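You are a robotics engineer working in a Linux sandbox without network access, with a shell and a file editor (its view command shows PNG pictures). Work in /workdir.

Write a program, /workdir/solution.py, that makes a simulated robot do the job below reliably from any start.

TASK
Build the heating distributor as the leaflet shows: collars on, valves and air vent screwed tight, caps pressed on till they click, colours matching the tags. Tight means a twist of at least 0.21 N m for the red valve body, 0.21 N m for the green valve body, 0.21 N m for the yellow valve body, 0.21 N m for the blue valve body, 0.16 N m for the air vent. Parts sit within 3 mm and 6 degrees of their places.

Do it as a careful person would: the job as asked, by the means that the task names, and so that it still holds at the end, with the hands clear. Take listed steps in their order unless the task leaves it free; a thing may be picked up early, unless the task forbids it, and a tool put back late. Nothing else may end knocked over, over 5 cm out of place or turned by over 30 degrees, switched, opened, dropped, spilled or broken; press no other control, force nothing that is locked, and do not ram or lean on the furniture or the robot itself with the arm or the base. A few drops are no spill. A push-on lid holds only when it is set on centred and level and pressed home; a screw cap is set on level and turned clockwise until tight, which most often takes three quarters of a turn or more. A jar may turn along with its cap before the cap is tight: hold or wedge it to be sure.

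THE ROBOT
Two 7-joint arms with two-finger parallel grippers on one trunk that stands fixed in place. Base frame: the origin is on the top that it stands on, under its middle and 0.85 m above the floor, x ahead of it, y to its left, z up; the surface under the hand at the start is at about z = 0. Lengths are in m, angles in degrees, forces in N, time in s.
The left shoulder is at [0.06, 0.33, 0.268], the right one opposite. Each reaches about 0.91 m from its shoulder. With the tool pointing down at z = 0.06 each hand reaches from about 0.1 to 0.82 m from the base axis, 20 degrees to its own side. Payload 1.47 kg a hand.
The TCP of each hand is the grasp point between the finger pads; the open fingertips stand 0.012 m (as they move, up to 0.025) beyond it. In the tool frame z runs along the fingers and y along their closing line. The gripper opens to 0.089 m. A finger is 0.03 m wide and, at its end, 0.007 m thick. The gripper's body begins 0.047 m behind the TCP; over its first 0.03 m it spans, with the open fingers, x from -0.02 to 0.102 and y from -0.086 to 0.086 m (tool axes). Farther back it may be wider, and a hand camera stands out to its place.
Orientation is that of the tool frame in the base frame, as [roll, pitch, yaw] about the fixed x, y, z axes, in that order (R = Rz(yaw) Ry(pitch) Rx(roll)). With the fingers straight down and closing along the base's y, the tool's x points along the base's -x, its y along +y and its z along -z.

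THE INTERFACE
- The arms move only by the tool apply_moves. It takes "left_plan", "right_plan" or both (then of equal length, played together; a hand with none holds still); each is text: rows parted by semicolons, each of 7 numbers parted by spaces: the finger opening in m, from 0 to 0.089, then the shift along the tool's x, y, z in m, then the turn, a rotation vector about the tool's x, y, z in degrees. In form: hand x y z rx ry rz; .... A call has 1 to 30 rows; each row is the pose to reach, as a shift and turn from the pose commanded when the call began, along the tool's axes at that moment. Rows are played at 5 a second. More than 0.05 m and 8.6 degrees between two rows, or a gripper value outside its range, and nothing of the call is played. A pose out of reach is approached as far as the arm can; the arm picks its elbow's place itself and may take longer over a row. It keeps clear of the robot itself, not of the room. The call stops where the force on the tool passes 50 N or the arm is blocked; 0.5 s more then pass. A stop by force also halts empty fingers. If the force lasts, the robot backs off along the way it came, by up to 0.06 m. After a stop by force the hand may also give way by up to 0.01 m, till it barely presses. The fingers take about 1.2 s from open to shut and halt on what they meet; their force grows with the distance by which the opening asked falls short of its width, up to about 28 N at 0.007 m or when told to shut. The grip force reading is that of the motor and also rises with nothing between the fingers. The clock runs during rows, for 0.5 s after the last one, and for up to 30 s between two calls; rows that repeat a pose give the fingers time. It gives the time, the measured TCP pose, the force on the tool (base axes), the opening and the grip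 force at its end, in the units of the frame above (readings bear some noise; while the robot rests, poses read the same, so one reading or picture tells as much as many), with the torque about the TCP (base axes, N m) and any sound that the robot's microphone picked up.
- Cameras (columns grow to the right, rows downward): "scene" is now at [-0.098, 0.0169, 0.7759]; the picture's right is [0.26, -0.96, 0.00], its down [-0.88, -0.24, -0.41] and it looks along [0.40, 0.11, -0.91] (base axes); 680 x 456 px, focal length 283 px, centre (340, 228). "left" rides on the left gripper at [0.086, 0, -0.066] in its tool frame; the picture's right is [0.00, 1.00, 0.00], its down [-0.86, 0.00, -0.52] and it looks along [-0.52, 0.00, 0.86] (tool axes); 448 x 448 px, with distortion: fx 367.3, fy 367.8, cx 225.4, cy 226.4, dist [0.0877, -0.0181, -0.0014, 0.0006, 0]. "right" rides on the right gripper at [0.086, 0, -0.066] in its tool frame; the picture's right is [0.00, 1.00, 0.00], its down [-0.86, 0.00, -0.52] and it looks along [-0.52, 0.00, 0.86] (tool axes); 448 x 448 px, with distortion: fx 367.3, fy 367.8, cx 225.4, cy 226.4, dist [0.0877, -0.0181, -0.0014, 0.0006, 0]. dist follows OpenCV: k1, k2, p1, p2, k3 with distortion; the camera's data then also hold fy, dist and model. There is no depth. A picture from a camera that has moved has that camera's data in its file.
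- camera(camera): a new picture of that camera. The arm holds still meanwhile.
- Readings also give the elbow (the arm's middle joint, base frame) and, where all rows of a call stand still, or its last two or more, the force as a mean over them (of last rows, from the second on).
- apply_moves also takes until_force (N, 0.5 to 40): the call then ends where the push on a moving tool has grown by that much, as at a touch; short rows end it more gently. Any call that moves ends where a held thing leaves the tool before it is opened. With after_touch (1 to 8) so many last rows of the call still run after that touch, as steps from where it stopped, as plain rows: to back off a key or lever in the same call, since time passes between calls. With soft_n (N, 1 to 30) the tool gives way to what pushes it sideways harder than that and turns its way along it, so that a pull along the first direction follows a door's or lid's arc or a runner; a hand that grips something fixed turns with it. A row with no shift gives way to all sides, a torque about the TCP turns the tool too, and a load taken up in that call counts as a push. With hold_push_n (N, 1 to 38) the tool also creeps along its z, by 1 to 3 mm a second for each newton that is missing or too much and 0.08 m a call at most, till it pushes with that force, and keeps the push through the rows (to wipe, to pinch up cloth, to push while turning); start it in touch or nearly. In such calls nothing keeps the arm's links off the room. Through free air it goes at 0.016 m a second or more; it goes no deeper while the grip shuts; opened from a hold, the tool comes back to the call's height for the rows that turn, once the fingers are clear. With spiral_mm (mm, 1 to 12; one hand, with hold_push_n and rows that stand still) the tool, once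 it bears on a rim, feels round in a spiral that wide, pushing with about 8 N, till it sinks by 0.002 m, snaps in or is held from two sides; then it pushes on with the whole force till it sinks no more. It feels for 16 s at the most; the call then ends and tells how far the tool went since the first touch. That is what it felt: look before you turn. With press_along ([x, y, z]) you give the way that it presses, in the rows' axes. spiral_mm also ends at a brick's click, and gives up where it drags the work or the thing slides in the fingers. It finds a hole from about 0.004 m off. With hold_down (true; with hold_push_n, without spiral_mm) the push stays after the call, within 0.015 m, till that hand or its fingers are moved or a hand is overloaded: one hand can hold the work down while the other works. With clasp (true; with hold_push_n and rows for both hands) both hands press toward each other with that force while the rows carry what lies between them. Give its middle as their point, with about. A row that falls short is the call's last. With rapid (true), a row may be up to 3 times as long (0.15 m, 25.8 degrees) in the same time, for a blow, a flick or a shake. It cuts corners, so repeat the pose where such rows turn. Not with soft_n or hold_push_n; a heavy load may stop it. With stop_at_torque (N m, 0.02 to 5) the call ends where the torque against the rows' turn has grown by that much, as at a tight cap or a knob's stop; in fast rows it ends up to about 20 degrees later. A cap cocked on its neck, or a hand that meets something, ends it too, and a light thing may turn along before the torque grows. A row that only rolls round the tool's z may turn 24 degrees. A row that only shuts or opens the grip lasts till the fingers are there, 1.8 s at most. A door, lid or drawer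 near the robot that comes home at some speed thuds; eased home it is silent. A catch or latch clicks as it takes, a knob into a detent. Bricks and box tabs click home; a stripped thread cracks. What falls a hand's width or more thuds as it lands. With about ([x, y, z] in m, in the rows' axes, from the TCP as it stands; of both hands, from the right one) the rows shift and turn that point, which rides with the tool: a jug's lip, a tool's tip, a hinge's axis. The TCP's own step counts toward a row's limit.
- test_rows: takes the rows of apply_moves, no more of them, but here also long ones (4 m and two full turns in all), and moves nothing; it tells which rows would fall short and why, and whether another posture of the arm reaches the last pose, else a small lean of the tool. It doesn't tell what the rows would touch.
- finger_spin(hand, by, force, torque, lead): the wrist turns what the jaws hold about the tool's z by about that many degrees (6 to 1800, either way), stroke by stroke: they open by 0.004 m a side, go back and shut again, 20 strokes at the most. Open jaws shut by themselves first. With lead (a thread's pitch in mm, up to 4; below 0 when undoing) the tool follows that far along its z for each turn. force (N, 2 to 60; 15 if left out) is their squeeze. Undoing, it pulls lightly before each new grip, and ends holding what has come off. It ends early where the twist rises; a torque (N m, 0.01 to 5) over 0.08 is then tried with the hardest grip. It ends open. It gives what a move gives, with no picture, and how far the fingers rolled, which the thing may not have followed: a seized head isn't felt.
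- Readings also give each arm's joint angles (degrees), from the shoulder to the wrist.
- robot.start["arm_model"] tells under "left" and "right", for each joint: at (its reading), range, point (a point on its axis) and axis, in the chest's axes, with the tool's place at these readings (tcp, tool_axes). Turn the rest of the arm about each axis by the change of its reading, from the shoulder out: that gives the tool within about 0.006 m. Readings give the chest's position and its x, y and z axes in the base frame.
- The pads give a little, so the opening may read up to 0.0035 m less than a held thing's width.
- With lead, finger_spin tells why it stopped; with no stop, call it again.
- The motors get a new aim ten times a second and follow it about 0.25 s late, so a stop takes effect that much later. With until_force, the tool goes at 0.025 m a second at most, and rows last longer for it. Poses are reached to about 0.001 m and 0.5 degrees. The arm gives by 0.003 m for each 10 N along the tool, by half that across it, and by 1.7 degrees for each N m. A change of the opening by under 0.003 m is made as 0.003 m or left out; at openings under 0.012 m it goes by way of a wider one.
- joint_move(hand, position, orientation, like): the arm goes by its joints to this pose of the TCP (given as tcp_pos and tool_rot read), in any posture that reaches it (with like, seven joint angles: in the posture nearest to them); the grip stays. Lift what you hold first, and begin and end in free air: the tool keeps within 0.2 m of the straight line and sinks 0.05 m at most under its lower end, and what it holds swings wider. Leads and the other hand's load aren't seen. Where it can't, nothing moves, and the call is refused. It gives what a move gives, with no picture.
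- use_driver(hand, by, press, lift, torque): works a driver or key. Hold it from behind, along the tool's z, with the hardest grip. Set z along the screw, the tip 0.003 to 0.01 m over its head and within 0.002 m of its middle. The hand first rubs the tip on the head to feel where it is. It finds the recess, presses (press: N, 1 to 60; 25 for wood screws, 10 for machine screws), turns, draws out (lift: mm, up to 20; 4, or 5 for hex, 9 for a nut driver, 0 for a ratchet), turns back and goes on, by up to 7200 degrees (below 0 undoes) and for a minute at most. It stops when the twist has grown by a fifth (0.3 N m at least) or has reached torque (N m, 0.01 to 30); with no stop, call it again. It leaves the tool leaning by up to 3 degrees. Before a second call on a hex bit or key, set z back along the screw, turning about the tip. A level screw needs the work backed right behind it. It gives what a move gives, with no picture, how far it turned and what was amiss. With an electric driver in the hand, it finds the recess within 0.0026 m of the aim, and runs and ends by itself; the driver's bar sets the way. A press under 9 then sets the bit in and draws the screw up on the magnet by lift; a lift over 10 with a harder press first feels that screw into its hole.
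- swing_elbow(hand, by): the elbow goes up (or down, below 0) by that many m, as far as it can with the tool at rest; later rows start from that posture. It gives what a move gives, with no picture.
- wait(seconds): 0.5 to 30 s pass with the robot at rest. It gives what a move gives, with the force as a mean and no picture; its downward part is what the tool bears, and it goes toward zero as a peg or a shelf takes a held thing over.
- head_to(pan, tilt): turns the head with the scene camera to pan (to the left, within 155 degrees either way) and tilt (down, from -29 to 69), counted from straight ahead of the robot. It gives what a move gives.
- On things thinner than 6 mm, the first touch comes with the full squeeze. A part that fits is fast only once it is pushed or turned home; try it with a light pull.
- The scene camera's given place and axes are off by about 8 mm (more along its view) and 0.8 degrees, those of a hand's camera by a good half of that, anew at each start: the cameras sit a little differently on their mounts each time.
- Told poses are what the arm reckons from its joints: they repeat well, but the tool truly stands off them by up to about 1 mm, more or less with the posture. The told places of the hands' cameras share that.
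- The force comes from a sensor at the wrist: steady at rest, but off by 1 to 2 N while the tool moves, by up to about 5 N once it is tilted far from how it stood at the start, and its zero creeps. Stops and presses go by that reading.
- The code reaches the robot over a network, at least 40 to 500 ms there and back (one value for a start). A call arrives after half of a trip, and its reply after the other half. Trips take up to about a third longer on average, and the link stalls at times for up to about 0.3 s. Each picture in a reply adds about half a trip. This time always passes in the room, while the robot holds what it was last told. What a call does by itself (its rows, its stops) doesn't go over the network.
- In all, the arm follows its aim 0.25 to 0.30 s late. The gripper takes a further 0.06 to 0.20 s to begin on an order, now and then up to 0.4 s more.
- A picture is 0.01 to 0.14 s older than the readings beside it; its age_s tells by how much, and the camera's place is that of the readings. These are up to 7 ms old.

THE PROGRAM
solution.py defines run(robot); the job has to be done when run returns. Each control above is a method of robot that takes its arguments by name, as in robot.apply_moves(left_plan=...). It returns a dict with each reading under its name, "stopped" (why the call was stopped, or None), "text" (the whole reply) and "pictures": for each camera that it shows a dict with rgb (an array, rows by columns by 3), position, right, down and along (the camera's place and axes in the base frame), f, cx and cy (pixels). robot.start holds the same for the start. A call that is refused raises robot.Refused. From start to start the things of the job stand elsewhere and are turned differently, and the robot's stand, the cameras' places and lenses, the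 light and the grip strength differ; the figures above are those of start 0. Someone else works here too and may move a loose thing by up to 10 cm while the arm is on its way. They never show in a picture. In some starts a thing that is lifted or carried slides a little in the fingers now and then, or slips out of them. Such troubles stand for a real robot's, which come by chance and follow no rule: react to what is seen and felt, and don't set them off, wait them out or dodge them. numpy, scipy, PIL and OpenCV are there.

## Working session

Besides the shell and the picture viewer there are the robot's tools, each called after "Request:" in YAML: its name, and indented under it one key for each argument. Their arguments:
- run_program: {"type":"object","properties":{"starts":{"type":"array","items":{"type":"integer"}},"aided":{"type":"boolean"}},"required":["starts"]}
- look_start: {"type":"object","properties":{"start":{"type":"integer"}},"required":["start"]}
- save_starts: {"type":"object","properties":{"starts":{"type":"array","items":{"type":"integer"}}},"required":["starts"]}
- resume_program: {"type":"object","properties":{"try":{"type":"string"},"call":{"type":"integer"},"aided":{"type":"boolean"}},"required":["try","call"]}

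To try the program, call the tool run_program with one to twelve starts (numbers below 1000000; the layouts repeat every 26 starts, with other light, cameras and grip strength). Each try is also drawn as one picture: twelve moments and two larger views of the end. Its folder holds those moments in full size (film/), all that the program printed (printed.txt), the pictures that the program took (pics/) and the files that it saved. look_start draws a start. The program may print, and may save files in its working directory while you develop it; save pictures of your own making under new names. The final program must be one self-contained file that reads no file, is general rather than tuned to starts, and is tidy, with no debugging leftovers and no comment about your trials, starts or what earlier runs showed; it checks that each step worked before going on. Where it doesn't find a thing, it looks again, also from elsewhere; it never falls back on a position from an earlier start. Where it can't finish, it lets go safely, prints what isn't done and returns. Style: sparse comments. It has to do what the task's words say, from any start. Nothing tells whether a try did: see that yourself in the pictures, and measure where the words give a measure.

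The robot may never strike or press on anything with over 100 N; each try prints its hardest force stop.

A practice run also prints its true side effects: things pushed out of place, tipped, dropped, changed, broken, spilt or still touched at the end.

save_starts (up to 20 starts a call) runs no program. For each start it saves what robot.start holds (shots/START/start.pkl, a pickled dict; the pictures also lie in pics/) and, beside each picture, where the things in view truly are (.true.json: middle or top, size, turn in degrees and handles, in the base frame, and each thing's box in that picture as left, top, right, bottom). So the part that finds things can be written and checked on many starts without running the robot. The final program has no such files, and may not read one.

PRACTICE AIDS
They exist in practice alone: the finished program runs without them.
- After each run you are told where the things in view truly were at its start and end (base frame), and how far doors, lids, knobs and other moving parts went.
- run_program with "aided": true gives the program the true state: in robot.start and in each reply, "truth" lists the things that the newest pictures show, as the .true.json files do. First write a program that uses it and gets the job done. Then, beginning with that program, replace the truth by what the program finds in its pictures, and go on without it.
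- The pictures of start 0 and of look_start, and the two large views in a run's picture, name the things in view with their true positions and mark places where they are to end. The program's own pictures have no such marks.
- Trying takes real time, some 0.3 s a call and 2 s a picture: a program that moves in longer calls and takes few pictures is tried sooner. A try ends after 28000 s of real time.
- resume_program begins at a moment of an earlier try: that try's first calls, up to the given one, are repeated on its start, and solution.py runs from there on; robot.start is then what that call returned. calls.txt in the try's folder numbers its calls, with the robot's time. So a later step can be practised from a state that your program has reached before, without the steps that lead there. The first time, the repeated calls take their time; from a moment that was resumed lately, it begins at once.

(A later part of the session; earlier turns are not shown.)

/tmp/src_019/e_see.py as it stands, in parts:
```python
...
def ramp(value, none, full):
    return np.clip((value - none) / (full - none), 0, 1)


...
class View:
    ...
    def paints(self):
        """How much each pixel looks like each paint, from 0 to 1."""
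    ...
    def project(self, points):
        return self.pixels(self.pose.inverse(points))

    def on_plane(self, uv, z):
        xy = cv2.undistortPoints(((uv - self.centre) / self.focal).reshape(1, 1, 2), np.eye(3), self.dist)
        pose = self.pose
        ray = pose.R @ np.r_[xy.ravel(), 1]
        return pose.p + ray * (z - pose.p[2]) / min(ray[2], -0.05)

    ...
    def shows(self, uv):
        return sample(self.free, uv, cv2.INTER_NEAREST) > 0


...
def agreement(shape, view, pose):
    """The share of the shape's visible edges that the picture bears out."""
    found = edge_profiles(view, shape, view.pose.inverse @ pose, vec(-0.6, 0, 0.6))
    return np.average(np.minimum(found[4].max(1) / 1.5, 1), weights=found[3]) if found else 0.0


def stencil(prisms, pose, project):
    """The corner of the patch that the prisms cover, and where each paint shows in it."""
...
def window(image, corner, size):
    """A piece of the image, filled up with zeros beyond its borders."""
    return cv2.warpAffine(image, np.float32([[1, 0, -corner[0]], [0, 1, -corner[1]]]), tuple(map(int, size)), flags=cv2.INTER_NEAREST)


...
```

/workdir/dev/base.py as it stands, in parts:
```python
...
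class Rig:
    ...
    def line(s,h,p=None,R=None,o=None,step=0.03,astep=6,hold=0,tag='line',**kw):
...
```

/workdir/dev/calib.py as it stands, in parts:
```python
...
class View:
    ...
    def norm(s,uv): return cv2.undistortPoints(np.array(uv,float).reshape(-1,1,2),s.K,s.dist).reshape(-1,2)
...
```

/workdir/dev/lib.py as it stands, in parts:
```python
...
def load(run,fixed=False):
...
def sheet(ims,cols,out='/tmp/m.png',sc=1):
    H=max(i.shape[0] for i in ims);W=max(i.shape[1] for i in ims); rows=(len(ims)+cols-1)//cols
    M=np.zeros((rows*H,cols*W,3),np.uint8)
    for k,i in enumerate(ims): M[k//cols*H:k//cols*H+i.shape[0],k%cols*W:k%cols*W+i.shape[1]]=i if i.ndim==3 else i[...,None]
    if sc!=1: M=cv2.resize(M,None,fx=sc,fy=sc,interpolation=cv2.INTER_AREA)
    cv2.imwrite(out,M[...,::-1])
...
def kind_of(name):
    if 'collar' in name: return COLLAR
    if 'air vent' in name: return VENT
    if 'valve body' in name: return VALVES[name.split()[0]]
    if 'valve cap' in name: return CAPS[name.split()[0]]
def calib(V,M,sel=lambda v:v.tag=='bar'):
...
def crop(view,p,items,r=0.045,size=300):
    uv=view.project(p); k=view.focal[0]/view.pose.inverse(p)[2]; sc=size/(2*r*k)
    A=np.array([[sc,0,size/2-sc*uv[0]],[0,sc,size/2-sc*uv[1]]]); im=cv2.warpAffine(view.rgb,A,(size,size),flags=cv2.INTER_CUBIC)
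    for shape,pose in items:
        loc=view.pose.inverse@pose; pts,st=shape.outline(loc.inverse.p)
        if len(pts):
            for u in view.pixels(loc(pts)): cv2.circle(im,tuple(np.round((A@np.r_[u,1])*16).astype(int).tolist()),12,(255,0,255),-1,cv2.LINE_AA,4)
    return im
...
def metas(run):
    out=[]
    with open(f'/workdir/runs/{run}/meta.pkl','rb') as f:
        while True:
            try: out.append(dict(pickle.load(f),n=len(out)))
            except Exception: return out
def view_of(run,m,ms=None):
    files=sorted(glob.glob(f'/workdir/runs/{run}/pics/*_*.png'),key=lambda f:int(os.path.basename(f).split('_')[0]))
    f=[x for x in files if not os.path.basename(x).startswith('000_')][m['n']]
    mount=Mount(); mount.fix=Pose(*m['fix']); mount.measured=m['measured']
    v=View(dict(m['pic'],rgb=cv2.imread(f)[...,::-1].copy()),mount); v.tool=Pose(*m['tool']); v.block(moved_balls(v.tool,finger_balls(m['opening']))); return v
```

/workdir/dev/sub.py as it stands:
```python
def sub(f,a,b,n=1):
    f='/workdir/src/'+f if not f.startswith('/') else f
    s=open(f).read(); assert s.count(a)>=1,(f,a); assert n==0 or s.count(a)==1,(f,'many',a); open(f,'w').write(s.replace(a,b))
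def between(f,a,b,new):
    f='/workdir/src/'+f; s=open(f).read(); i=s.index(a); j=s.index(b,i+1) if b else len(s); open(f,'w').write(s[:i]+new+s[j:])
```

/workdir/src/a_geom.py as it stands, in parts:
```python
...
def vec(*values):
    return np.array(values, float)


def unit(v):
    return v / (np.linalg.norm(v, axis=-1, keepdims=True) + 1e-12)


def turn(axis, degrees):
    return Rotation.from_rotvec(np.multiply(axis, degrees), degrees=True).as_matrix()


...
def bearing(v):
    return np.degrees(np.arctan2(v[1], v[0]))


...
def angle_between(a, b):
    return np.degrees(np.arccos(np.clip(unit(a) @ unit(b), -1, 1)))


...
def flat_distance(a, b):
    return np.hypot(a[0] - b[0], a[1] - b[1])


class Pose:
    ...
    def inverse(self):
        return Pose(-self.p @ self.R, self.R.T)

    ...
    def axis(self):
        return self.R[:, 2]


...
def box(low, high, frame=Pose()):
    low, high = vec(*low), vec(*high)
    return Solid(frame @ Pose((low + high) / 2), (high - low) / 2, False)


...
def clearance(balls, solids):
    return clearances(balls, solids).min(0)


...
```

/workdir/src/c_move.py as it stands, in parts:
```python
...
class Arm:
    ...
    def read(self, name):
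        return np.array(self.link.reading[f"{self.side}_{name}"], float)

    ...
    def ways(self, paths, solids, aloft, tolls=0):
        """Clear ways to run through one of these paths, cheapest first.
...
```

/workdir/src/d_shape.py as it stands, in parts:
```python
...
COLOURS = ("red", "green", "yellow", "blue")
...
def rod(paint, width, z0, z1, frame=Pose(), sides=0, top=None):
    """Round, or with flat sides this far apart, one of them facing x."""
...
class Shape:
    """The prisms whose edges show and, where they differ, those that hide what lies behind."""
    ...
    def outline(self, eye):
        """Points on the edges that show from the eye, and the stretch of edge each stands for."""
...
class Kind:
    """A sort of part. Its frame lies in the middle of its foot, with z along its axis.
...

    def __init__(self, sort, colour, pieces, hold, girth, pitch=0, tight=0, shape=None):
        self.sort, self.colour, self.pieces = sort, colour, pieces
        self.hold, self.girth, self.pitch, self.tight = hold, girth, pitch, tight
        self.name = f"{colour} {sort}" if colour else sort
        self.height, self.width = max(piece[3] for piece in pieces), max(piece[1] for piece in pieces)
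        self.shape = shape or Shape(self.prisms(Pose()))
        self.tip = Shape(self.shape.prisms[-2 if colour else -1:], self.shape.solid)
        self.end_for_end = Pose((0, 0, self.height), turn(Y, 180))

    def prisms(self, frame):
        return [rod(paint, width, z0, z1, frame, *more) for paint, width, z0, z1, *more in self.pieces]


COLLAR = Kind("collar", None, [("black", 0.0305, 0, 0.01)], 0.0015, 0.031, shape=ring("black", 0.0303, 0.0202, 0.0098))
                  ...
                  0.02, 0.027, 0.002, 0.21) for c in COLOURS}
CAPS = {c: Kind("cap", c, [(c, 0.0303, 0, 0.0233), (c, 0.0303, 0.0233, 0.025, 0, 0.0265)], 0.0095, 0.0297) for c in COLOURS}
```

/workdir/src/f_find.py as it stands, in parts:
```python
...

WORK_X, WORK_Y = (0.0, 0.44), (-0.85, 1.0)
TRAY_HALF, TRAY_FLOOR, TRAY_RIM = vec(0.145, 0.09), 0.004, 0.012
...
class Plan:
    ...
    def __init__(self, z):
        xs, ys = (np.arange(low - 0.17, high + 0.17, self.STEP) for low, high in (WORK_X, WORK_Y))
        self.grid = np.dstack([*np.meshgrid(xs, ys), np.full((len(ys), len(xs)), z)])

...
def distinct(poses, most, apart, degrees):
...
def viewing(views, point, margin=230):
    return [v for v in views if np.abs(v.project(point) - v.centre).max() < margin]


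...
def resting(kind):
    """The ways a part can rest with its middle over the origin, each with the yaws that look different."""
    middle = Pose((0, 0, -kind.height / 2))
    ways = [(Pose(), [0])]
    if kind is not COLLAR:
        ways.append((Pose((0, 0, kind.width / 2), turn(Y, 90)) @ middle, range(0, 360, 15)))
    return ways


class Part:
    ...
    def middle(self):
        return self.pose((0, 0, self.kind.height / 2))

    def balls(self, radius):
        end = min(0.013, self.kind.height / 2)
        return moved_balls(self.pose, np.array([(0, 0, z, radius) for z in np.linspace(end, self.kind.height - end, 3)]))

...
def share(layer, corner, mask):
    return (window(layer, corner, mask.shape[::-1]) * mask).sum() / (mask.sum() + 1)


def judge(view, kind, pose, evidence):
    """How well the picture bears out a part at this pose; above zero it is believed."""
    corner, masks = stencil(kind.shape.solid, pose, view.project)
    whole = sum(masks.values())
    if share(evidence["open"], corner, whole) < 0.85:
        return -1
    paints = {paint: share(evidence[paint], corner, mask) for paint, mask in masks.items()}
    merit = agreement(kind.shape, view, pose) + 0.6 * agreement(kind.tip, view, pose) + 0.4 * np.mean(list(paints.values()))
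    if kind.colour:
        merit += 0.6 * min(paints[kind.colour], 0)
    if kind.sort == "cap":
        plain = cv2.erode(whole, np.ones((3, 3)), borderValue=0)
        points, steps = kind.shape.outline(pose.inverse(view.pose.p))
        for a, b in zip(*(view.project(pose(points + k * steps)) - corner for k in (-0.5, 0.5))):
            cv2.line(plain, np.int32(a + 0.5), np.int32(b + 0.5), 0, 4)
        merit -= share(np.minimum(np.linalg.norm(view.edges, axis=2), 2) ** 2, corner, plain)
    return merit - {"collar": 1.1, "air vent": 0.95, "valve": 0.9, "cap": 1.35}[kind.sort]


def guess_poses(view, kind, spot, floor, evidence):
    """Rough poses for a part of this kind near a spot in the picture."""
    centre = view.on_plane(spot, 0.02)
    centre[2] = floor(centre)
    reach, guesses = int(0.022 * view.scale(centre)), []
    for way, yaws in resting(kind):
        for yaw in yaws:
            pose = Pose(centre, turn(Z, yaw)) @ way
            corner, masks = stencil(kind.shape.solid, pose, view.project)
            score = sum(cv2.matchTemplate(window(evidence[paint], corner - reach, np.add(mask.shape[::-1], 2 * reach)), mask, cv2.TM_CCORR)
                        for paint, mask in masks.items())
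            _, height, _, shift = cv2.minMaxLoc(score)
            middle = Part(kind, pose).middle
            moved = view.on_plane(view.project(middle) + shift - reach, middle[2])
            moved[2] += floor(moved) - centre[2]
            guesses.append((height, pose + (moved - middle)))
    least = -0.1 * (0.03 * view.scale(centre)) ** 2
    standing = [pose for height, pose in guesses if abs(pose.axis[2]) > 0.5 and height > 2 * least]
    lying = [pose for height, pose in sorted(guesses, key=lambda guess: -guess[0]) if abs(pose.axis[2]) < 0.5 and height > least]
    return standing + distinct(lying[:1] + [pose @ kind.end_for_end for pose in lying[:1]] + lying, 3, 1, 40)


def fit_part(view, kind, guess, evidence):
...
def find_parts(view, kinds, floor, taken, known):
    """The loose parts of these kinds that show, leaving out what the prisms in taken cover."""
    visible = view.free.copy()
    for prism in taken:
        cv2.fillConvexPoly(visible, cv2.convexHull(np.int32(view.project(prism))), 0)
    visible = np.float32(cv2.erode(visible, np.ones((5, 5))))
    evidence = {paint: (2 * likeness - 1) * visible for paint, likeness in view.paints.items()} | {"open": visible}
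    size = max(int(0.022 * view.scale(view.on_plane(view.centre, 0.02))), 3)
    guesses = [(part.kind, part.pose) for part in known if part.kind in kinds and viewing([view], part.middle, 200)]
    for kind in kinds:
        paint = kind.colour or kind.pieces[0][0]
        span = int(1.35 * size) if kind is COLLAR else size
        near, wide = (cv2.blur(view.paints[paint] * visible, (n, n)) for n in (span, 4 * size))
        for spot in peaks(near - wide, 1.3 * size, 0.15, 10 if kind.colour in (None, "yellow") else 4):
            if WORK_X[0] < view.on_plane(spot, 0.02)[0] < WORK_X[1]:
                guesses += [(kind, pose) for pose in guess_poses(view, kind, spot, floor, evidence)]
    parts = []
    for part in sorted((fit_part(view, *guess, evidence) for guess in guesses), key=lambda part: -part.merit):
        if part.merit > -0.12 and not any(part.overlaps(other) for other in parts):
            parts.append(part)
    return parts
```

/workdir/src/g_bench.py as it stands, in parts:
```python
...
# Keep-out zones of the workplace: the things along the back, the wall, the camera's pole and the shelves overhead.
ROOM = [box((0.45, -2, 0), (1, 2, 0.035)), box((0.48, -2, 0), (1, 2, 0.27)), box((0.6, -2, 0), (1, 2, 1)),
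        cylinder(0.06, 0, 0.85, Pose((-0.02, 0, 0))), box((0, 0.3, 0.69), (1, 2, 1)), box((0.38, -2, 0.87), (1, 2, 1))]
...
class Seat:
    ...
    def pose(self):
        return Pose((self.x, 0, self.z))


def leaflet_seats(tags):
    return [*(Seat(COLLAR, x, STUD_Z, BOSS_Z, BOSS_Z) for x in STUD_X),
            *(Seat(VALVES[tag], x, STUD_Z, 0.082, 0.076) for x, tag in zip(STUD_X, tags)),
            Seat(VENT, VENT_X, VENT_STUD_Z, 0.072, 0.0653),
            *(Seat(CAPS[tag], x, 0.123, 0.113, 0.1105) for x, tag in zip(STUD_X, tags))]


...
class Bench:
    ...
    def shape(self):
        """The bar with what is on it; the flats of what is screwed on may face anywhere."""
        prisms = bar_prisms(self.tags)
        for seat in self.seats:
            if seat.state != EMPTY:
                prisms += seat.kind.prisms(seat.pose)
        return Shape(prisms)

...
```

View /tmp/m.png

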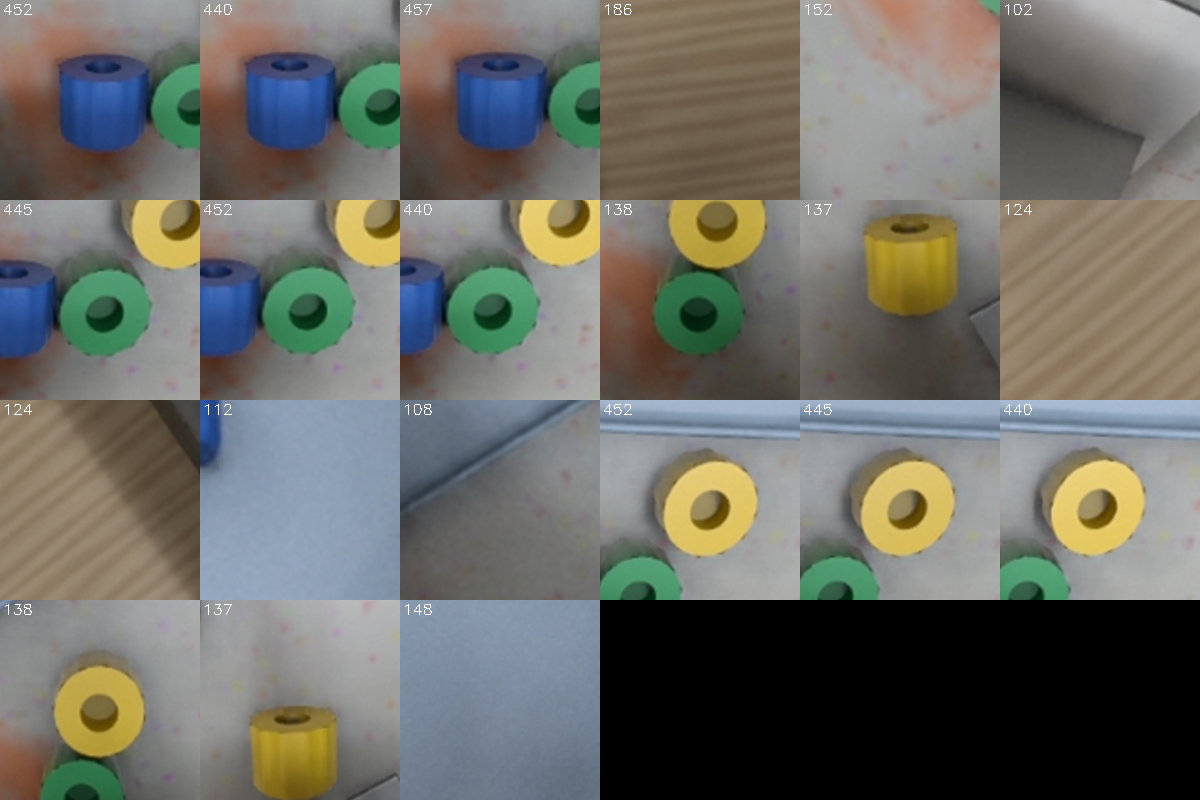

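```bash
cd /workdir; export OMP_NUM_THREADS=1 OPENBLAS_NUM_THREADS=1; ls runs/027_start26/pics | grep png | sort -n | head -5; ls runs/027_start26/pics | grep png | sort -n | tail -3; python3 - <<'E'
exec(open('/workdir/dev/lib.py').read())
M=metas('027_start26'); print([m['call'] for m in M][:5],[m['call'] for m in M][-3:])
import json
fs=sorted(glob.glob('runs/027_start26/pics/*.json'),key=lambda f:int(os.path.basename(f).split('_')[0]))
print(json.load(open(fs[1])).keys())
E
cat dev/t_find5.py
```

```text
573_left.png
580_left.png
592_left.png
595_right.png
598_left.png
1029_left.png
1036_left.png
1041_left.png
[7, 18, 21, 24, 27] [445, 452, 457]
dict_keys(['position', 'right', 'down', 'along', 'f', 'cx', 'cy', 'fy', 'dist', 'model', 'age_s'])
exec(open('/workdir/dev/lib.py').read())
GT=pickle.load(open('/workdir/dev/gt.pkl','rb')); S=Shape(bar_prisms(COLOURS)); KINDS=[COLLAR,VENT,*VALVES.values(),*CAPS.values()]; K={k.name:k for k in KINDS}
rows=[]; ims=[]
for r in RUNS[int(sys.argv[1])::2]:
    V,M=load(r,True); sw=[v for v in V if v.tag=='sweep']; b=true_bar(V); trays=[p for q,p in find_trays(sw)[:2]]
    floor=lambda p: TRAY_FLOOR if any((np.abs(t.inverse(p)[:2])<TRAY_HALF).all() for t in trays) else 0
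    G=[Part(K[n],Pose(p,R)) for n,p,R,s in GT[r]['parts']]; t0=time.time()
    ymin=min(t.p[1] for t in trays)-0.155
    for v in V:
        if v.cam=='scene' or not v.mount.measured: continue
        F=find_parts(v,KINDS,floor,[b(p.corners) for p in S.solid],[]); F=[f for f in F if f.middle[1]>ymin]
        same=lambda f,g:g.kind is f.kind and np.linalg.norm(g.middle-f.middle)<0.006 and angle_between(g.pose.axis,f.pose.axis)<15
        for f in F:
            if r=='011_start11' and f.kind.name=='yellow valve': continue
            ok=any(same(f,g) for g in G); rows.append((f.kind.sort,ok,f.merit))
            if not ok: print('FALSE',r,V.index(v),f.kind.name,f.middle.round(3),round(f.merit,2)); ims.append(crop(v,f.middle,[(f.kind.shape,f.pose)],size=200))
        for g in G:
            c,m=stencil(g.kind.shape.solid,g.pose,v.project) if np.abs(v.project(g.middle)-224).max()<230 else (None,None)
            if m is None or v.pose.inverse(g.middle)[2]>0.52 or (r=='011_start11' and g.kind.name=='yellow valve'): continue
            if share(np.float32(v.free),c,sum(m.values()))>0.97 and not any(same(f,g) for f in F):
                print('MISS',r,V.index(v),g.kind.name); ims.append(crop(v,g.middle,[],size=200))
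for s in ('collar','valve','cap','air vent'):
    m=np.array([x[2] for x in rows if x[0]==s and x[1]]); print(s,len(m),np.percentile(m,(0,10,50,100)).round(2))
if ims: sheet(ims,6,f'/tmp/m{sys.argv[1]}.png')
```

```bash
cd /workdir; export OMP_NUM_THREADS=1 OPENBLAS_NUM_THREADS=1; python3 - <<'E'
exec(open('/workdir/dev/sub.py').read())
sub('/workdir/dev/lib.py',"""    f=[x for x in files if not os.path.basename(x).startswith('000_')][m['n']]
""","""    f=min((x for x in files if x.endswith(m['cam']+'.png')),key=lambda x:(np.abs(_place(x)-m['pic']['position']).max()>2e-4,abs(files.index(x)-m['n']-1)))
""")
sub('/workdir/dev/lib.py',"def view_of(","""import functools,json
@functools.cache
def _place(f): return np.array(json.load(open(f[:-4]+'.json'))['position'])
def view_of(""")
sub('d_shape.py','''CAPS = {c: Kind("cap", c, [(c, 0.0303, 0, 0.0233), (c, 0.0303, 0.0233, 0.025, 0, 0.0265)], 0.0095, 0.0297) for c in COLOURS}''',
'''CAPS = {c: Kind("cap", c, [(c, 0.0303, 0, 0.0233), (c, 0.0303, 0.0233, 0.025, 0, 0.0265)], 0.0095, 0.0297, mouth=0.0126)
        for c in COLOURS}''')
sub('d_shape.py','''pitch=0, tight=0, shape=None):''','''pitch=0, tight=0, shape=None, mouth=0):''')
sub('d_shape.py','''        self.tip = Shape(self.shape.prisms[-2 if colour else -1:], self.shape.solid)
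''','''        self.tip = Shape(self.shape.prisms[-2 if colour else -1:], self.shape.solid)
        self.mouth = Shape([rod(colour, mouth, -0.0001, 0)], self.shape.solid) if mouth else None
''')
E
cat > /tmp/a.py <<'E'
exec(open('/workdir/dev/lib.py').read())
run='027_start26'; M=metas(run); C=[]; ims=[]; seen=set()
for m in M:
    v=view_of(run,m)
    for t in m['truth'] or []:
        c=vec(*t['centre'])
        if 'valve cap' in t['name'] and c[2]<0.03 and t['tilt']>20 and viewing([v],c,190) and v.shows(v.project(c)[None])[0]:
            key=(t['name'],tuple(np.round(v.pose.p,2)))
            if key in seen: continue
            seen.add(key); k=kind_of(t['name'])
            R=turn(Z,t['yaw'])@turn(Y,t['tilt']); pose=Pose(c,R)@Pose((0,0,-0.0125))
            im=crop(v,c,[],0.03,150); cv2.putText(im,f"{m['call']} {t['yaw']:.0f} {t['tilt']:.0f}",(2,14),0,0.45,(255,255,255)); ims.append(im)
print(len(ims)); sheet(ims[:64],8)
E
python3 /tmp/a.py
```

```text
34
```

View /tmp/m.png

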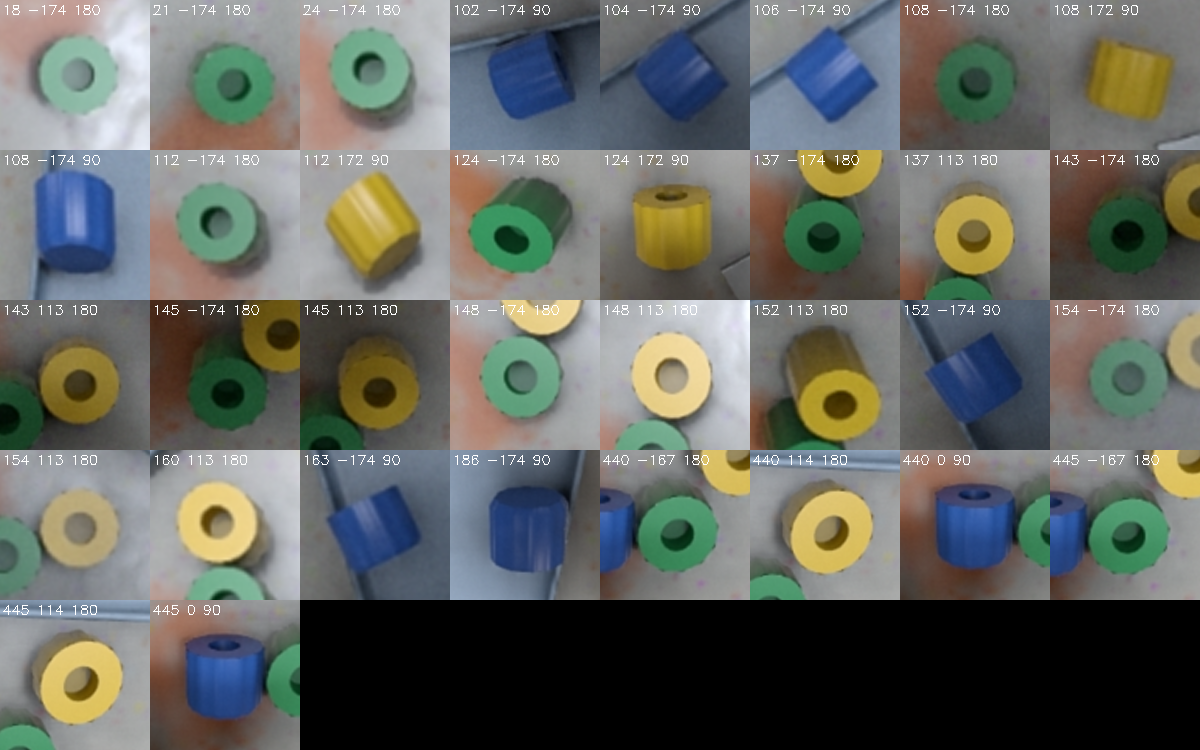

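```bash
cd /workdir; export OMP_NUM_THREADS=1 OPENBLAS_NUM_THREADS=1; python3 - <<'E'
exec(open('/workdir/dev/sub.py').read())
between('f_find.py','''    if kind.sort == "cap":
        plain''','def guess_poses','''    if kind.mouth:
        merit += cap_faces(view, kind, pose, corner, whole)
    return merit - {"collar": 1.1, "air vent": 0.95, "valve": 0.9, "cap": 1.35}[kind.sort]


def cap_faces(view, kind, pose, corner, whole):
    """Speaks for a cap whose mouth shows where it should, and against one with edges that are not its ribs."""
    plain, merit = cv2.erode(whole, np.ones((3, 3)), borderValue=0), 0
    points, steps = kind.shape.outline(pose.inverse(view.pose.p))
    for a, b in zip(*(view.project(pose(points + k * steps)) - corner for k in (-0.5, 0.5))):
        cv2.line(plain, np.int32(a + 0.5), np.int32(b + 0.5), 0, 4)
    facing = unit(pose.p - view.pose.p) @ pose.axis
    if facing > 0.1:
        mouth = cv2.convexHull(np.int32(view.project(pose(kind.mouth.points)) - corner + 0.5))
        cv2.polylines(cv2.fillConvexPoly(plain, mouth, 0), [mouth], True, 0, 4)
        merit = ramp(facing, 0.1, 0.3) * 0.8 * (agreement(kind.mouth, view, pose) - 0.6)
    edges = window(view.edges, corner, whole.shape[::-1])
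    strength = np.linalg.norm(edges, axis=2)
    if abs(pose.axis[2]) < 0.5:
        ribs = np.radians(2 * bearing(np.diff(view.project(pose(np.outer((0, kind.height), Z))), axis=0)[0]))
        strength = (strength + edges @ np.float32([np.cos(ribs), np.sin(ribs)])) / 2
    return merit - (np.minimum(strength, 2) ** 2 * plain).sum() / (plain.sum() + 1)


''')
sub('f_find.py','''    if kind is not COLLAR:
        ways.append(''','''    if kind.mouth:
        ways.append((kind.end_for_end, [0]))
    if kind is not COLLAR:
        ways.append(''')
E
cat > dev/t_caps.py <<'E'
exec(open('/workdir/dev/lib.py').read())
ims=[]; seen=set(); rows=[]
for run in sys.argv[1:]:
  for m in metas(run):
    key=tuple(np.round(m['pic']['position'],2))
    if key in seen or m['held']: continue
    seen.add(key); v=view_of(run,m); b=Bench(); b.bar=Pose(*m['bar']); b.trays=[Pose(*t) for t in m['trays']]; b.seats=leaflet_seats(COLOURS)
    for s,(n,x,z,st) in zip(b.seats,m['seats']): s.z,s.state=z,st
    F=find_parts(v,list(CAPS.values()),b.floor,[b.bar(p.corners) for p in b.shape.solid],[]); F=[f for f in F if clearance(f.balls(0)[None],[b.leaflet])[0]>0]
    T=[t for t in m['truth'] or [] if 'valve cap' in t['name'] and t['centre'][2]<0.03]
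    for f in F:
        t=[t for t in T if kind_of(t['name']) is f.kind and flat_distance(t['centre'],f.middle)<0.015]
        if not t: print('FALSE',m['call'],f.kind.name,f.middle.round(3),round(f.merit,2)); ims.append(crop(v,f.middle,[(f.kind.shape,f.pose)],size=150)); continue
        t=t[0]; tilt=angle_between(f.pose.axis,Z)
        if t['tilt']>20 or abs(tilt-t['tilt'])>20: print(m['call'],f.kind.name,t['tilt'],round(tilt),f.pose.axis.round(1),'err',(1e3*(f.middle-t['centre'])).round(0),round(f.merit,2),'WRONG'*bool(abs(tilt-t['tilt'])>20))
        else: rows.append(f.merit)
    for t in T:
        c=vec(*t['centre'])
        if viewing([v],c,185) and v.shows(v.project(c+0.02*vec(X,-X,Y,-Y))).all() and not any(f.kind is kind_of(t['name']) and flat_distance(c,f.middle)<0.015 for f in F):
            print('MISS',m['call'],t['name'],t['tilt']); ims.append(crop(v,c,[],size=150))
print('upright',np.percentile(rows,(0,10,50,100)).round(2))
if ims: sheet(ims,8)
E
python3 dev/t_caps.py 027_start26
```

```text
18 green cap 180 180 [ 0. -0. -1.] err [ 0. -0. -0.] 0.42 
FALSE 18 red cap [0.44  0.038 0.015] 0.35
18 red cap 0 90 [ 1.  -0.1  0. ] err [-1.  4.  2.] 0.18 WRONG
21 green cap 180 180 [ 0.  0. -1.] err [ 3.  1. -0.] 0.68 
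24 green cap 180 180 [ 0. -0. -1.] err [-0. -0. -0.] 0.51 
102 blue cap 90 90 [-0.1  1.   0. ] err [-1. -2.  0.] 0.35 
104 blue cap 90 90 [-0.1  1.  -0. ] err [-2. -2.  0.] 0.43 
106 yellow cap 90 90 [0.1 1.  0. ] err [-3.  0.  0.] 0.59 
106 blue cap 90 90 [ 0.1 -1.   0. ] err [-1. -2.  0.] 0.46 
108 green cap 180 180 [ 0.  0. -1.] err [-1.  0. -0.] 0.72 
108 yellow cap 90 90 [-0.2 -1.  -0. ] err [-1.  1.  0.] 0.56 
108 blue cap 90 90 [-0.1  1.   0. ] err [-0.  0.  0.] 0.38 
112 green cap 180 180 [ 0. -0. -1.] err [ 0. -0. -0.] 0.56 
MISS 112 yellow valve cap 90
124 yellow cap 90 90 [0.2 1.  0. ] err [1. 0. 0.] 0.6 
124 green cap 180 180 [ 0. -0. -1.] err [ 0. -1. -0.] 0.55 
137 yellow cap 180 180 [ 0.  0. -1.] err [ 1.  0. -0.] 0.8 
137 green cap 180 180 [ 0.  0. -1.] err [ 1. -1. -0.] 0.41 
143 yellow cap 180 180 [ 0. -0. -1.] err [-1.  1. -0.] 0.84 
143 green cap 180 180 [ 0.  0. -1.] err [-2. -0. -0.] 0.65 
145 yellow cap 180 180 [ 0.  0. -1.] err [-1.  2. -0.] 0.56 
145 green cap 180 180 [ 0.  0. -1.] err [-1.  1. -0.] 0.18 
148 green cap 180 180 [ 0. -0. -1.] err [ 0. -0. -0.] 0.8 
148 yellow cap 180 180 [ 0. -0. -1.] err [ 1.  1. -0.] 0.74 
152 yellow cap 180 180 [ 0. -0. -1.] err [-1.  3. -0.] 0.69 
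152 blue cap 90 90 [-0.1  1.   0. ] err [0. 1. 0.] 0.54 
154 green cap 180 180 [ 0. -0. -1.] err [-2. -1. -0.] 0.7 
154 yellow cap 180 180 [ 0. -0. -1.] err [-1.  0. -0.] 0.6 
FALSE 154 red cap [0.447 0.044 0.015] 0.32
163 blue cap 90 90 [-0.1  1.   0. ] err [1. 1. 0.] 0.45 
186 blue cap 90 90 [-0.1  1.   0. ] err [ 1. -1.  0.] 0.42 
FALSE 202 green cap [0.302 0.007 0.013] 0.66
FALSE 202 blue cap [0.337 0.035 0.013] 0.25
FALSE 202 red cap [0.438 0.019 0.015] -0.04
FALSE 204 green cap [0.302 0.007 0.013] 0.63
FALSE 204 blue cap [0.337 0.035 0.013] 0.35
FALSE 204 red cap [0.44  0.016 0.015] -0.07
FALSE 215 red cap [0.431 0.036 0.015] 0.26
FALSE 215 blue cap [ 0.326 -0.005  0.015] 0.22
FALSE 217 green cap [ 0.296 -0.007  0.013] 0.51
FALSE 217 yellow cap [ 0.276 -0.038  0.013] 0.32
FALSE 252 yellow cap [ 0.277 -0.038  0.013] 0.82
FALSE 252 green cap [ 0.297 -0.007  0.013] 0.79
FALSE 252 blue cap [ 0.326 -0.006  0.015] 0.13
FALSE 257 yellow cap [ 0.274 -0.04   0.013] 0.84
FALSE 257 green cap [ 0.294 -0.009  0.013] 0.72
FALSE 257 blue cap [ 0.324 -0.008  0.015] 0.52
FALSE 257 red cap [0.434 0.046 0.015] -0.05
FALSE 259 blue cap [ 0.324 -0.007  0.015] 0.48
FALSE 259 green cap [ 0.294 -0.008  0.013] 0.42
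FALSE 259 red cap [0.437 0.041 0.015] 0.32
FALSE 291 yellow cap [ 0.274 -0.039  0.013] 0.78
FALSE 291 green cap [ 0.294 -0.008  0.013] 0.67
FALSE 291 blue cap [ 0.323 -0.007  0.015] 0.39
FALSE 324 yellow cap [ 0.274 -0.039  0.013] 0.78
FALSE 324 green cap [ 0.294 -0.008  0.013] 0.66
FALSE 324 blue cap [ 0.323 -0.007  0.015] 0.39
FALSE 328 green cap [ 0.295 -0.006  0.013] 0.85
FALSE 328 yellow cap [ 0.275 -0.037  0.013] 0.81
FALSE 328 blue cap [ 0.324 -0.004  0.015] 0.1
FALSE 356 green cap [ 0.296 -0.007  0.012] 0.52
FALSE 356 yellow cap [ 0.276 -0.038  0.013] 0.46
FALSE 362 yellow cap [ 0.274 -0.038  0.013] 0.81
FALSE 362 green cap [ 0.294 -0.007  0.013] 0.74
FALSE 362 blue cap [ 0.326 -0.005  0.015] 0.08
FALSE 398 green cap [ 0.294 -0.008  0.013] 0.5
FALSE 398 blue cap [ 0.324 -0.007  0.015] 0.47
FALSE 398 red cap [0.437 0.042 0.015] 0.32
FALSE 419 yellow cap [ 0.276 -0.038  0.013] 0.77
FALSE 419 green cap [ 0.296 -0.007  0.013] 0.68
FALSE 419 blue cap [ 0.327 -0.006  0.015] 0.04
FALSE 426 yellow cap [ 0.276 -0.038  0.013] 0.76
FALSE 426 green cap [ 0.297 -0.007  0.013] 0.69
FALSE 426 blue cap [ 0.327 -0.006  0.015] 0.12
upright [0.31 0.33 0.36 0.53]
```

```bash
cd /workdir; export OMP_NUM_THREADS=1 OPENBLAS_NUM_THREADS=1; cat > /tmp/a.py <<'E'
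exec(open('/workdir/dev/lib.py').read())
run='027_start26'; M={m['call']:m for m in metas(run)}; ims=[]
for call,name,c in ((18,'red cap',(0.34,-0.233,0.017)),(112,'yellow cap',(0.181,-0.015,0.015)),(252,'blue cap',(0.326,-0.006,0.015)),(419,'blue cap',(0.326,-0.006,0.015)),(328,'blue cap',(0.326,-0.006,0.015)),(124,'yellow cap',(0.181,-0.015,0.015))):
    m=M[call]; v=view_of(run,m); k=K[name]; b=Bench(); b.trays=[Pose(*t) for t in m['trays']]; c=vec(*c)
    vis=np.float32(cv2.erode(v.free,np.ones((5,5)))); ev={p:(2*l-1)*vis for p,l in v.paints.items()}|{'open':vis}
    P=sorted([fit_part(v,k,g,ev) for g in guess_poses(v,k,v.project(c),b.floor,ev)],key=lambda p:-p.merit)
    for p in P[:4]:
        co,ms=stencil(k.shape.solid,p.pose,v.project)
        print(call,p.pose.axis.round(1),round(p.merit,2),'edge',round(agreement(k.shape,v,p.pose),2),'tip',round(agreement(k.tip,v,p.pose),2),'mouth',round(agreement(k.mouth,v,p.pose),2),'faces',round(cap_faces(v,k,p.pose,co,sum(ms.values())),2),'paint',round(share(ev[k.colour],co,sum(ms.values())),2))
    ims+=[crop(v,c,[(k.shape,p.pose),(k.mouth,p.pose)],0.03,200) for p in P[:3]]
sheet(ims,6)
E
python3 /tmp/a.py; (python3 dev/t_find5.py 0 > /tmp/d0.txt &); python3 dev/t_find5.py 1; sleep 10; cat /tmp/d0.txt
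```

```text
18 [ 1.  -0.1  0. ] 0.17 edge 0.78 tip 0.78 mouth 0.99 faces -0.02 paint 0.73
18 [0. 0. 1.] -1 edge 0.93 tip 0.93 mouth 0.0 faces -0.09 paint 0.59
18 [ 0. -0. -1.] -1 edge 0.87 tip 0.87 mouth 0.0 faces -0.87 paint 0.62
18 [0.2 1.  0. ] -1 edge 0.82 tip 0.82 mouth 0.0 faces -0.06 paint 0.57
112 [ 1. -0.  0.] -0.27 edge 0.7 tip 0.7 mouth 0.0 faces -0.42 paint 0.92
112 [-1.  0. -0.] -0.37 edge 0.66 tip 0.66 mouth 0.56 faces -0.45 paint 0.93
112 [-1.  0.  0.] -0.37 edge 0.66 tip 0.66 mouth 0.56 faces -0.45 paint 0.93
112 [0. 0. 1.] -0.62 edge 0.68 tip 0.68 mouth 0.0 faces -0.68 paint 0.8
252 [0. 1. 0.] 0.13 edge 0.79 tip 0.79 mouth 1.0 faces -0.01 paint 0.59
252 [-0. -1.  0.] 0.07 edge 0.75 tip 0.75 mouth 0.0 faces -0.02 paint 0.57
252 [-0. -1. -0.] 0.07 edge 0.75 tip 0.75 mouth 0.0 faces -0.02 paint 0.57
252 [0. 0. 1.] -0.7 edge 0.56 tip 0.56 mouth 0.0 faces -0.4 paint 0.37
419 [1. 0. 0.] 0.19 edge 0.8 tip 0.8 mouth 0.0 faces -0.05 paint 0.76
419 [-1.  -0.1 -0. ] 0.15 edge 0.78 tip 0.78 mouth 0.0 faces -0.05 paint 0.75
419 [-1.   0.1  0. ] -0.07 edge 0.65 tip 0.65 mouth 1.0 faces -0.07 paint 0.76
419 [0. 0. 1.] -0.27 edge 0.72 tip 0.72 mouth 0.0 faces -0.33 paint 0.65
328 [-0.1  1.   0. ] 0.28 edge 0.87 tip 0.87 mouth 0.87 faces 0.02 paint 0.55
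328 [ 0.1 -1.  -0. ] 0.25 edge 0.88 tip 0.88 mouth 0.0 faces -0.03 paint 0.54
328 [ 1. -0.  0.] 0.01 edge 0.73 tip 0.73 mouth 0.98 faces -0.04 paint 0.56
328 [0. 0. 1.] -0.23 edge 0.65 tip 0.65 mouth 0.0 faces -0.13 paint 0.52
124 [0.2 1.  0. ] 0.6 edge 0.92 tip 0.92 mouth 0.79 faces 0.1 paint 0.94
124 [-0.2 -1.   0. ] 0.24 edge 0.87 tip 0.87 mouth 0.0 faces -0.17 paint 0.93
124 [-0.2 -1.  -0. ] 0.24 edge 0.87 tip 0.87 mouth 0.0 faces -0.18 paint 0.93
124 [0. 0. 1.] -0.27 edge 0.67 tip 0.67 mouth 0.0 faces -0.36 paint 0.93
FALSE 010_start13 4 blue cap [ 0.267 -0.099  0.019] 0.39
MISS 010_start13 4 blue cap
FALSE 011_start3 2 air vent [0.281 0.542 0.019] -0.03
FALSE 011_start3 9 air vent [0.417 0.019 0.015] -0.07
FALSE 011_start3 15 air vent [0.417 0.016 0.015] -0.01
FALSE 011_start7 8 red cap [ 0.285 -0.178  0.019] -0.0
collar 35 [-0.01  0.29  0.42  0.64]
valve 22 [0.13 0.35 0.45 0.61]
cap 25 [0.3  0.36 0.49 0.57]
air vent 7 [0.2  0.21 0.46 0.67]
FALSE 011_start2 0 red cap [ 0.225 -0.371  0.019] 0.28
MISS 011_start2 0 red cap
FALSE 011_start2 5 red cap [ 0.226 -0.369  0.019] 0.15
MISS 011_start2 5 red cap
FALSE 011_start2 11 yellow valve [0.264 0.075 0.018] 0.11
MISS 011_start2 11 blue valve
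FALSE 011_start5 13 air vent [0.245 0.274 0.019] 0.04
FALSE 011_start9 1 yellow cap [ 0.328 -0.281  0.019] 0.09
FALSE 011_start16 4 air vent [ 0.252 -0.126  0.019] 0.06
collar 37 [0.12 0.23 0.45 0.66]
valve 23 [0.24 0.39 0.54 0.74]
cap 24 [0.18 0.32 0.38 0.53]
air vent 6 [0.22 0.29 0.43 0.57]
```

View /tmp/m.png

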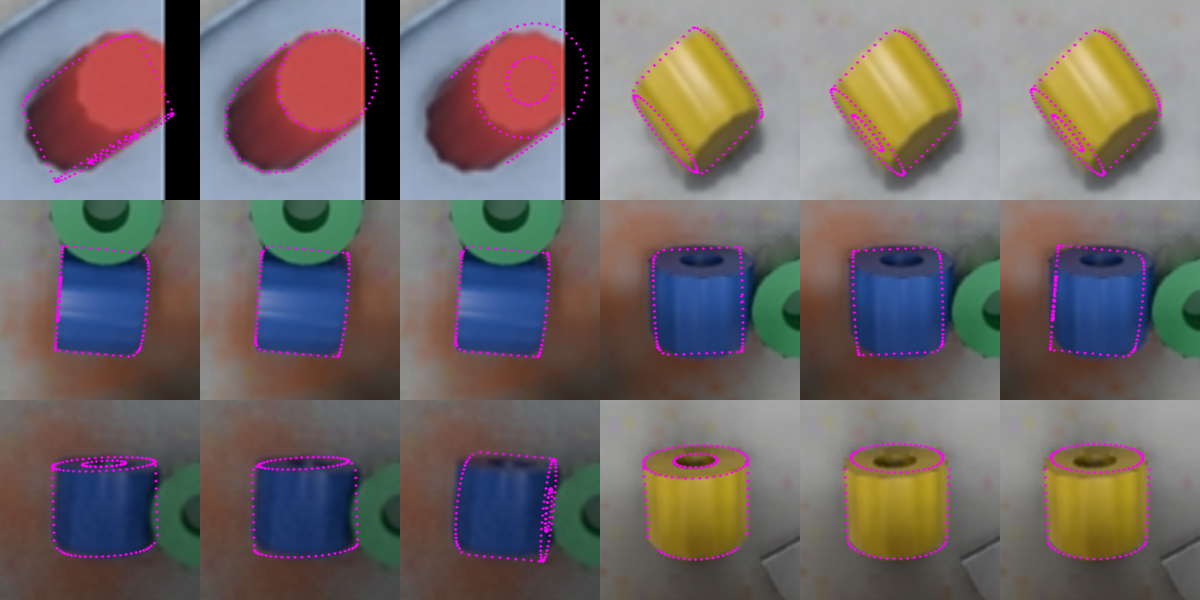

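```bash
cd /workdir; export OMP_NUM_THREADS=1 OPENBLAS_NUM_THREADS=1; python3 - <<'E'
exec(open('/workdir/dev/sub.py').read())
sub('f_find.py','''    return standing + distinct(lying[:1] + [pose @ kind.end_for_end for pose in lying[:1]] + lying, 3, 1, 40)
''','''    return standing + distinct(lying[:1] + [pose @ kind.end_for_end for pose in lying[:1]] + lying, 10 if kind.mouth else 3, 1, 25 if kind.mouth else 40)
''')
sub('f_find.py','''    if share(evidence["open"], corner, whole) < 0.85:
        return -1
''','''    # A standing cap that is cut off looks like one that lies.
    margin = 9 if kind.mouth and pose.axis[2] < 0.5 else 0
    if share(evidence["open"], corner - margin, cv2.dilate(np.pad(whole, margin), np.ones((margin + 1,) * 2))) < (0.97 if margin else 0.85):
        return -1
''')
sub('f_find.py','''        strength = (strength + edges @ np.float32([np.cos(ribs), np.sin(ribs)])) / 2
''','''        strength, merit = (strength + edges @ np.float32([np.cos(ribs), np.sin(ribs)])) / 2, merit - 0.12
''')
sub('f_find.py','''        if part.merit > -0.12 and not''','''        if part.merit > -0.12 and part.middle[0] < WORK_X[1] and not''')
sub('f_find.py','WORK_X, WORK_Y = (0.0, 0.44)','WORK_X, WORK_Y = (0.0, 0.41)')
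sub('f_find.py','if WORK_X[0] < view.on_plane(spot, 0.02)[0] < WORK_X[1]:','if WORK_X[0] < view.on_plane(spot, 0.02)[0] < WORK_X[1] + 0.01:')
sub('f_find.py','np.arange(low - 0.17, high + 0.17, self.STEP)','np.arange(low - 0.17, high + 0.2, self.STEP)')
sub('g_bench.py','''ROOM = [box((0.45, -2, 0), (1, 2, 0.035)),''','''ROOM = [box((0.425, -2, 0), (1, 2, 0.035)),''')
sub('/workdir/dev/t_caps.py',"if key in seen or m['held']: continue","if key in seen or m['held'] or not m['truth'] or not any('valve cap' in t['name'] and t['centre'][2]<0.03 for t in m['truth']): continue")
E
python3 /tmp/a.py | awk '!s[$1]++'; (python3 dev/t_find5.py 0 > /tmp/d0.txt &); python3 dev/t_find5.py 1 | grep -v vent; python3 dev/t_caps.py 027_start26 | grep -v "180 180"; grep -v vent /tmp/d0.txt
```

```text
18 [0. 0. 1.] -1 edge 0.93 tip 0.93 mouth 0.0 faces -0.09 paint 0.59
112 [0.1 1.  0. ] 0.21 edge 0.85 tip 0.85 mouth 0.0 faces -0.14 paint 0.87
252 [0.1 1.  0. ] 0.06 edge 0.82 tip 0.82 mouth 1.0 faces -0.14 paint 0.59
419 [-0.  1.  0.] 0.34 edge 0.9 tip 0.9 mouth 0.78 faces -0.0 paint 0.62
328 [-0.1  1.   0. ] 0.16 edge 0.87 tip 0.87 mouth 0.87 faces -0.1 paint 0.55
124 [0.2 1.  0. ] 0.48 edge 0.92 tip 0.92 mouth 0.79 faces -0.02 paint 0.94
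collar 35 [-0.01  0.29  0.42  0.64]
valve 22 [0.13 0.35 0.45 0.61]
cap 26 [0.3  0.36 0.49 0.57]
102 blue cap 90 90 [-0.1  1.   0. ] err [-1. -2.  0.] 0.23 
104 blue cap 90 90 [-0.1  1.  -0. ] err [-2. -2.  0.] 0.31 
106 blue cap 90 90 [ 0.1 -1.   0. ] err [-1. -2.  0.] 0.34 
108 yellow cap 90 90 [-0.2 -1.  -0. ] err [-1.  1.  0.] 0.44 
108 blue cap 90 90 [-0.1  1.   0. ] err [-0.  0.  0.] 0.26 
112 yellow cap 90 90 [0.1 1.  0. ] err [1. 1. 0.] 0.21 
124 yellow cap 90 90 [0.2 1.  0. ] err [1. 0. 0.] 0.48 
152 blue cap 90 90 [-0.1  1.   0. ] err [0. 1. 0.] 0.42 
163 blue cap 90 90 [-0.1  1.   0. ] err [1. 1. 0.] 0.33 
186 blue cap 90 90 [-0.1  1.   0. ] err [ 1. -1.  0.] 0.3 
440 blue cap 90 90 [-0.  1.  0.] err [1. 0. 0.] 0.3 
upright [0.31 0.33 0.36 0.53]
MISS 011_start2 5 red cap
FALSE 011_start2 11 yellow valve [0.264 0.075 0.018] 0.11
MISS 011_start2 11 blue valve
collar 37 [0.12 0.23 0.45 0.66]
valve 23 [0.24 0.39 0.54 0.74]
cap 25 [0.18 0.31 0.38 0.53]
```

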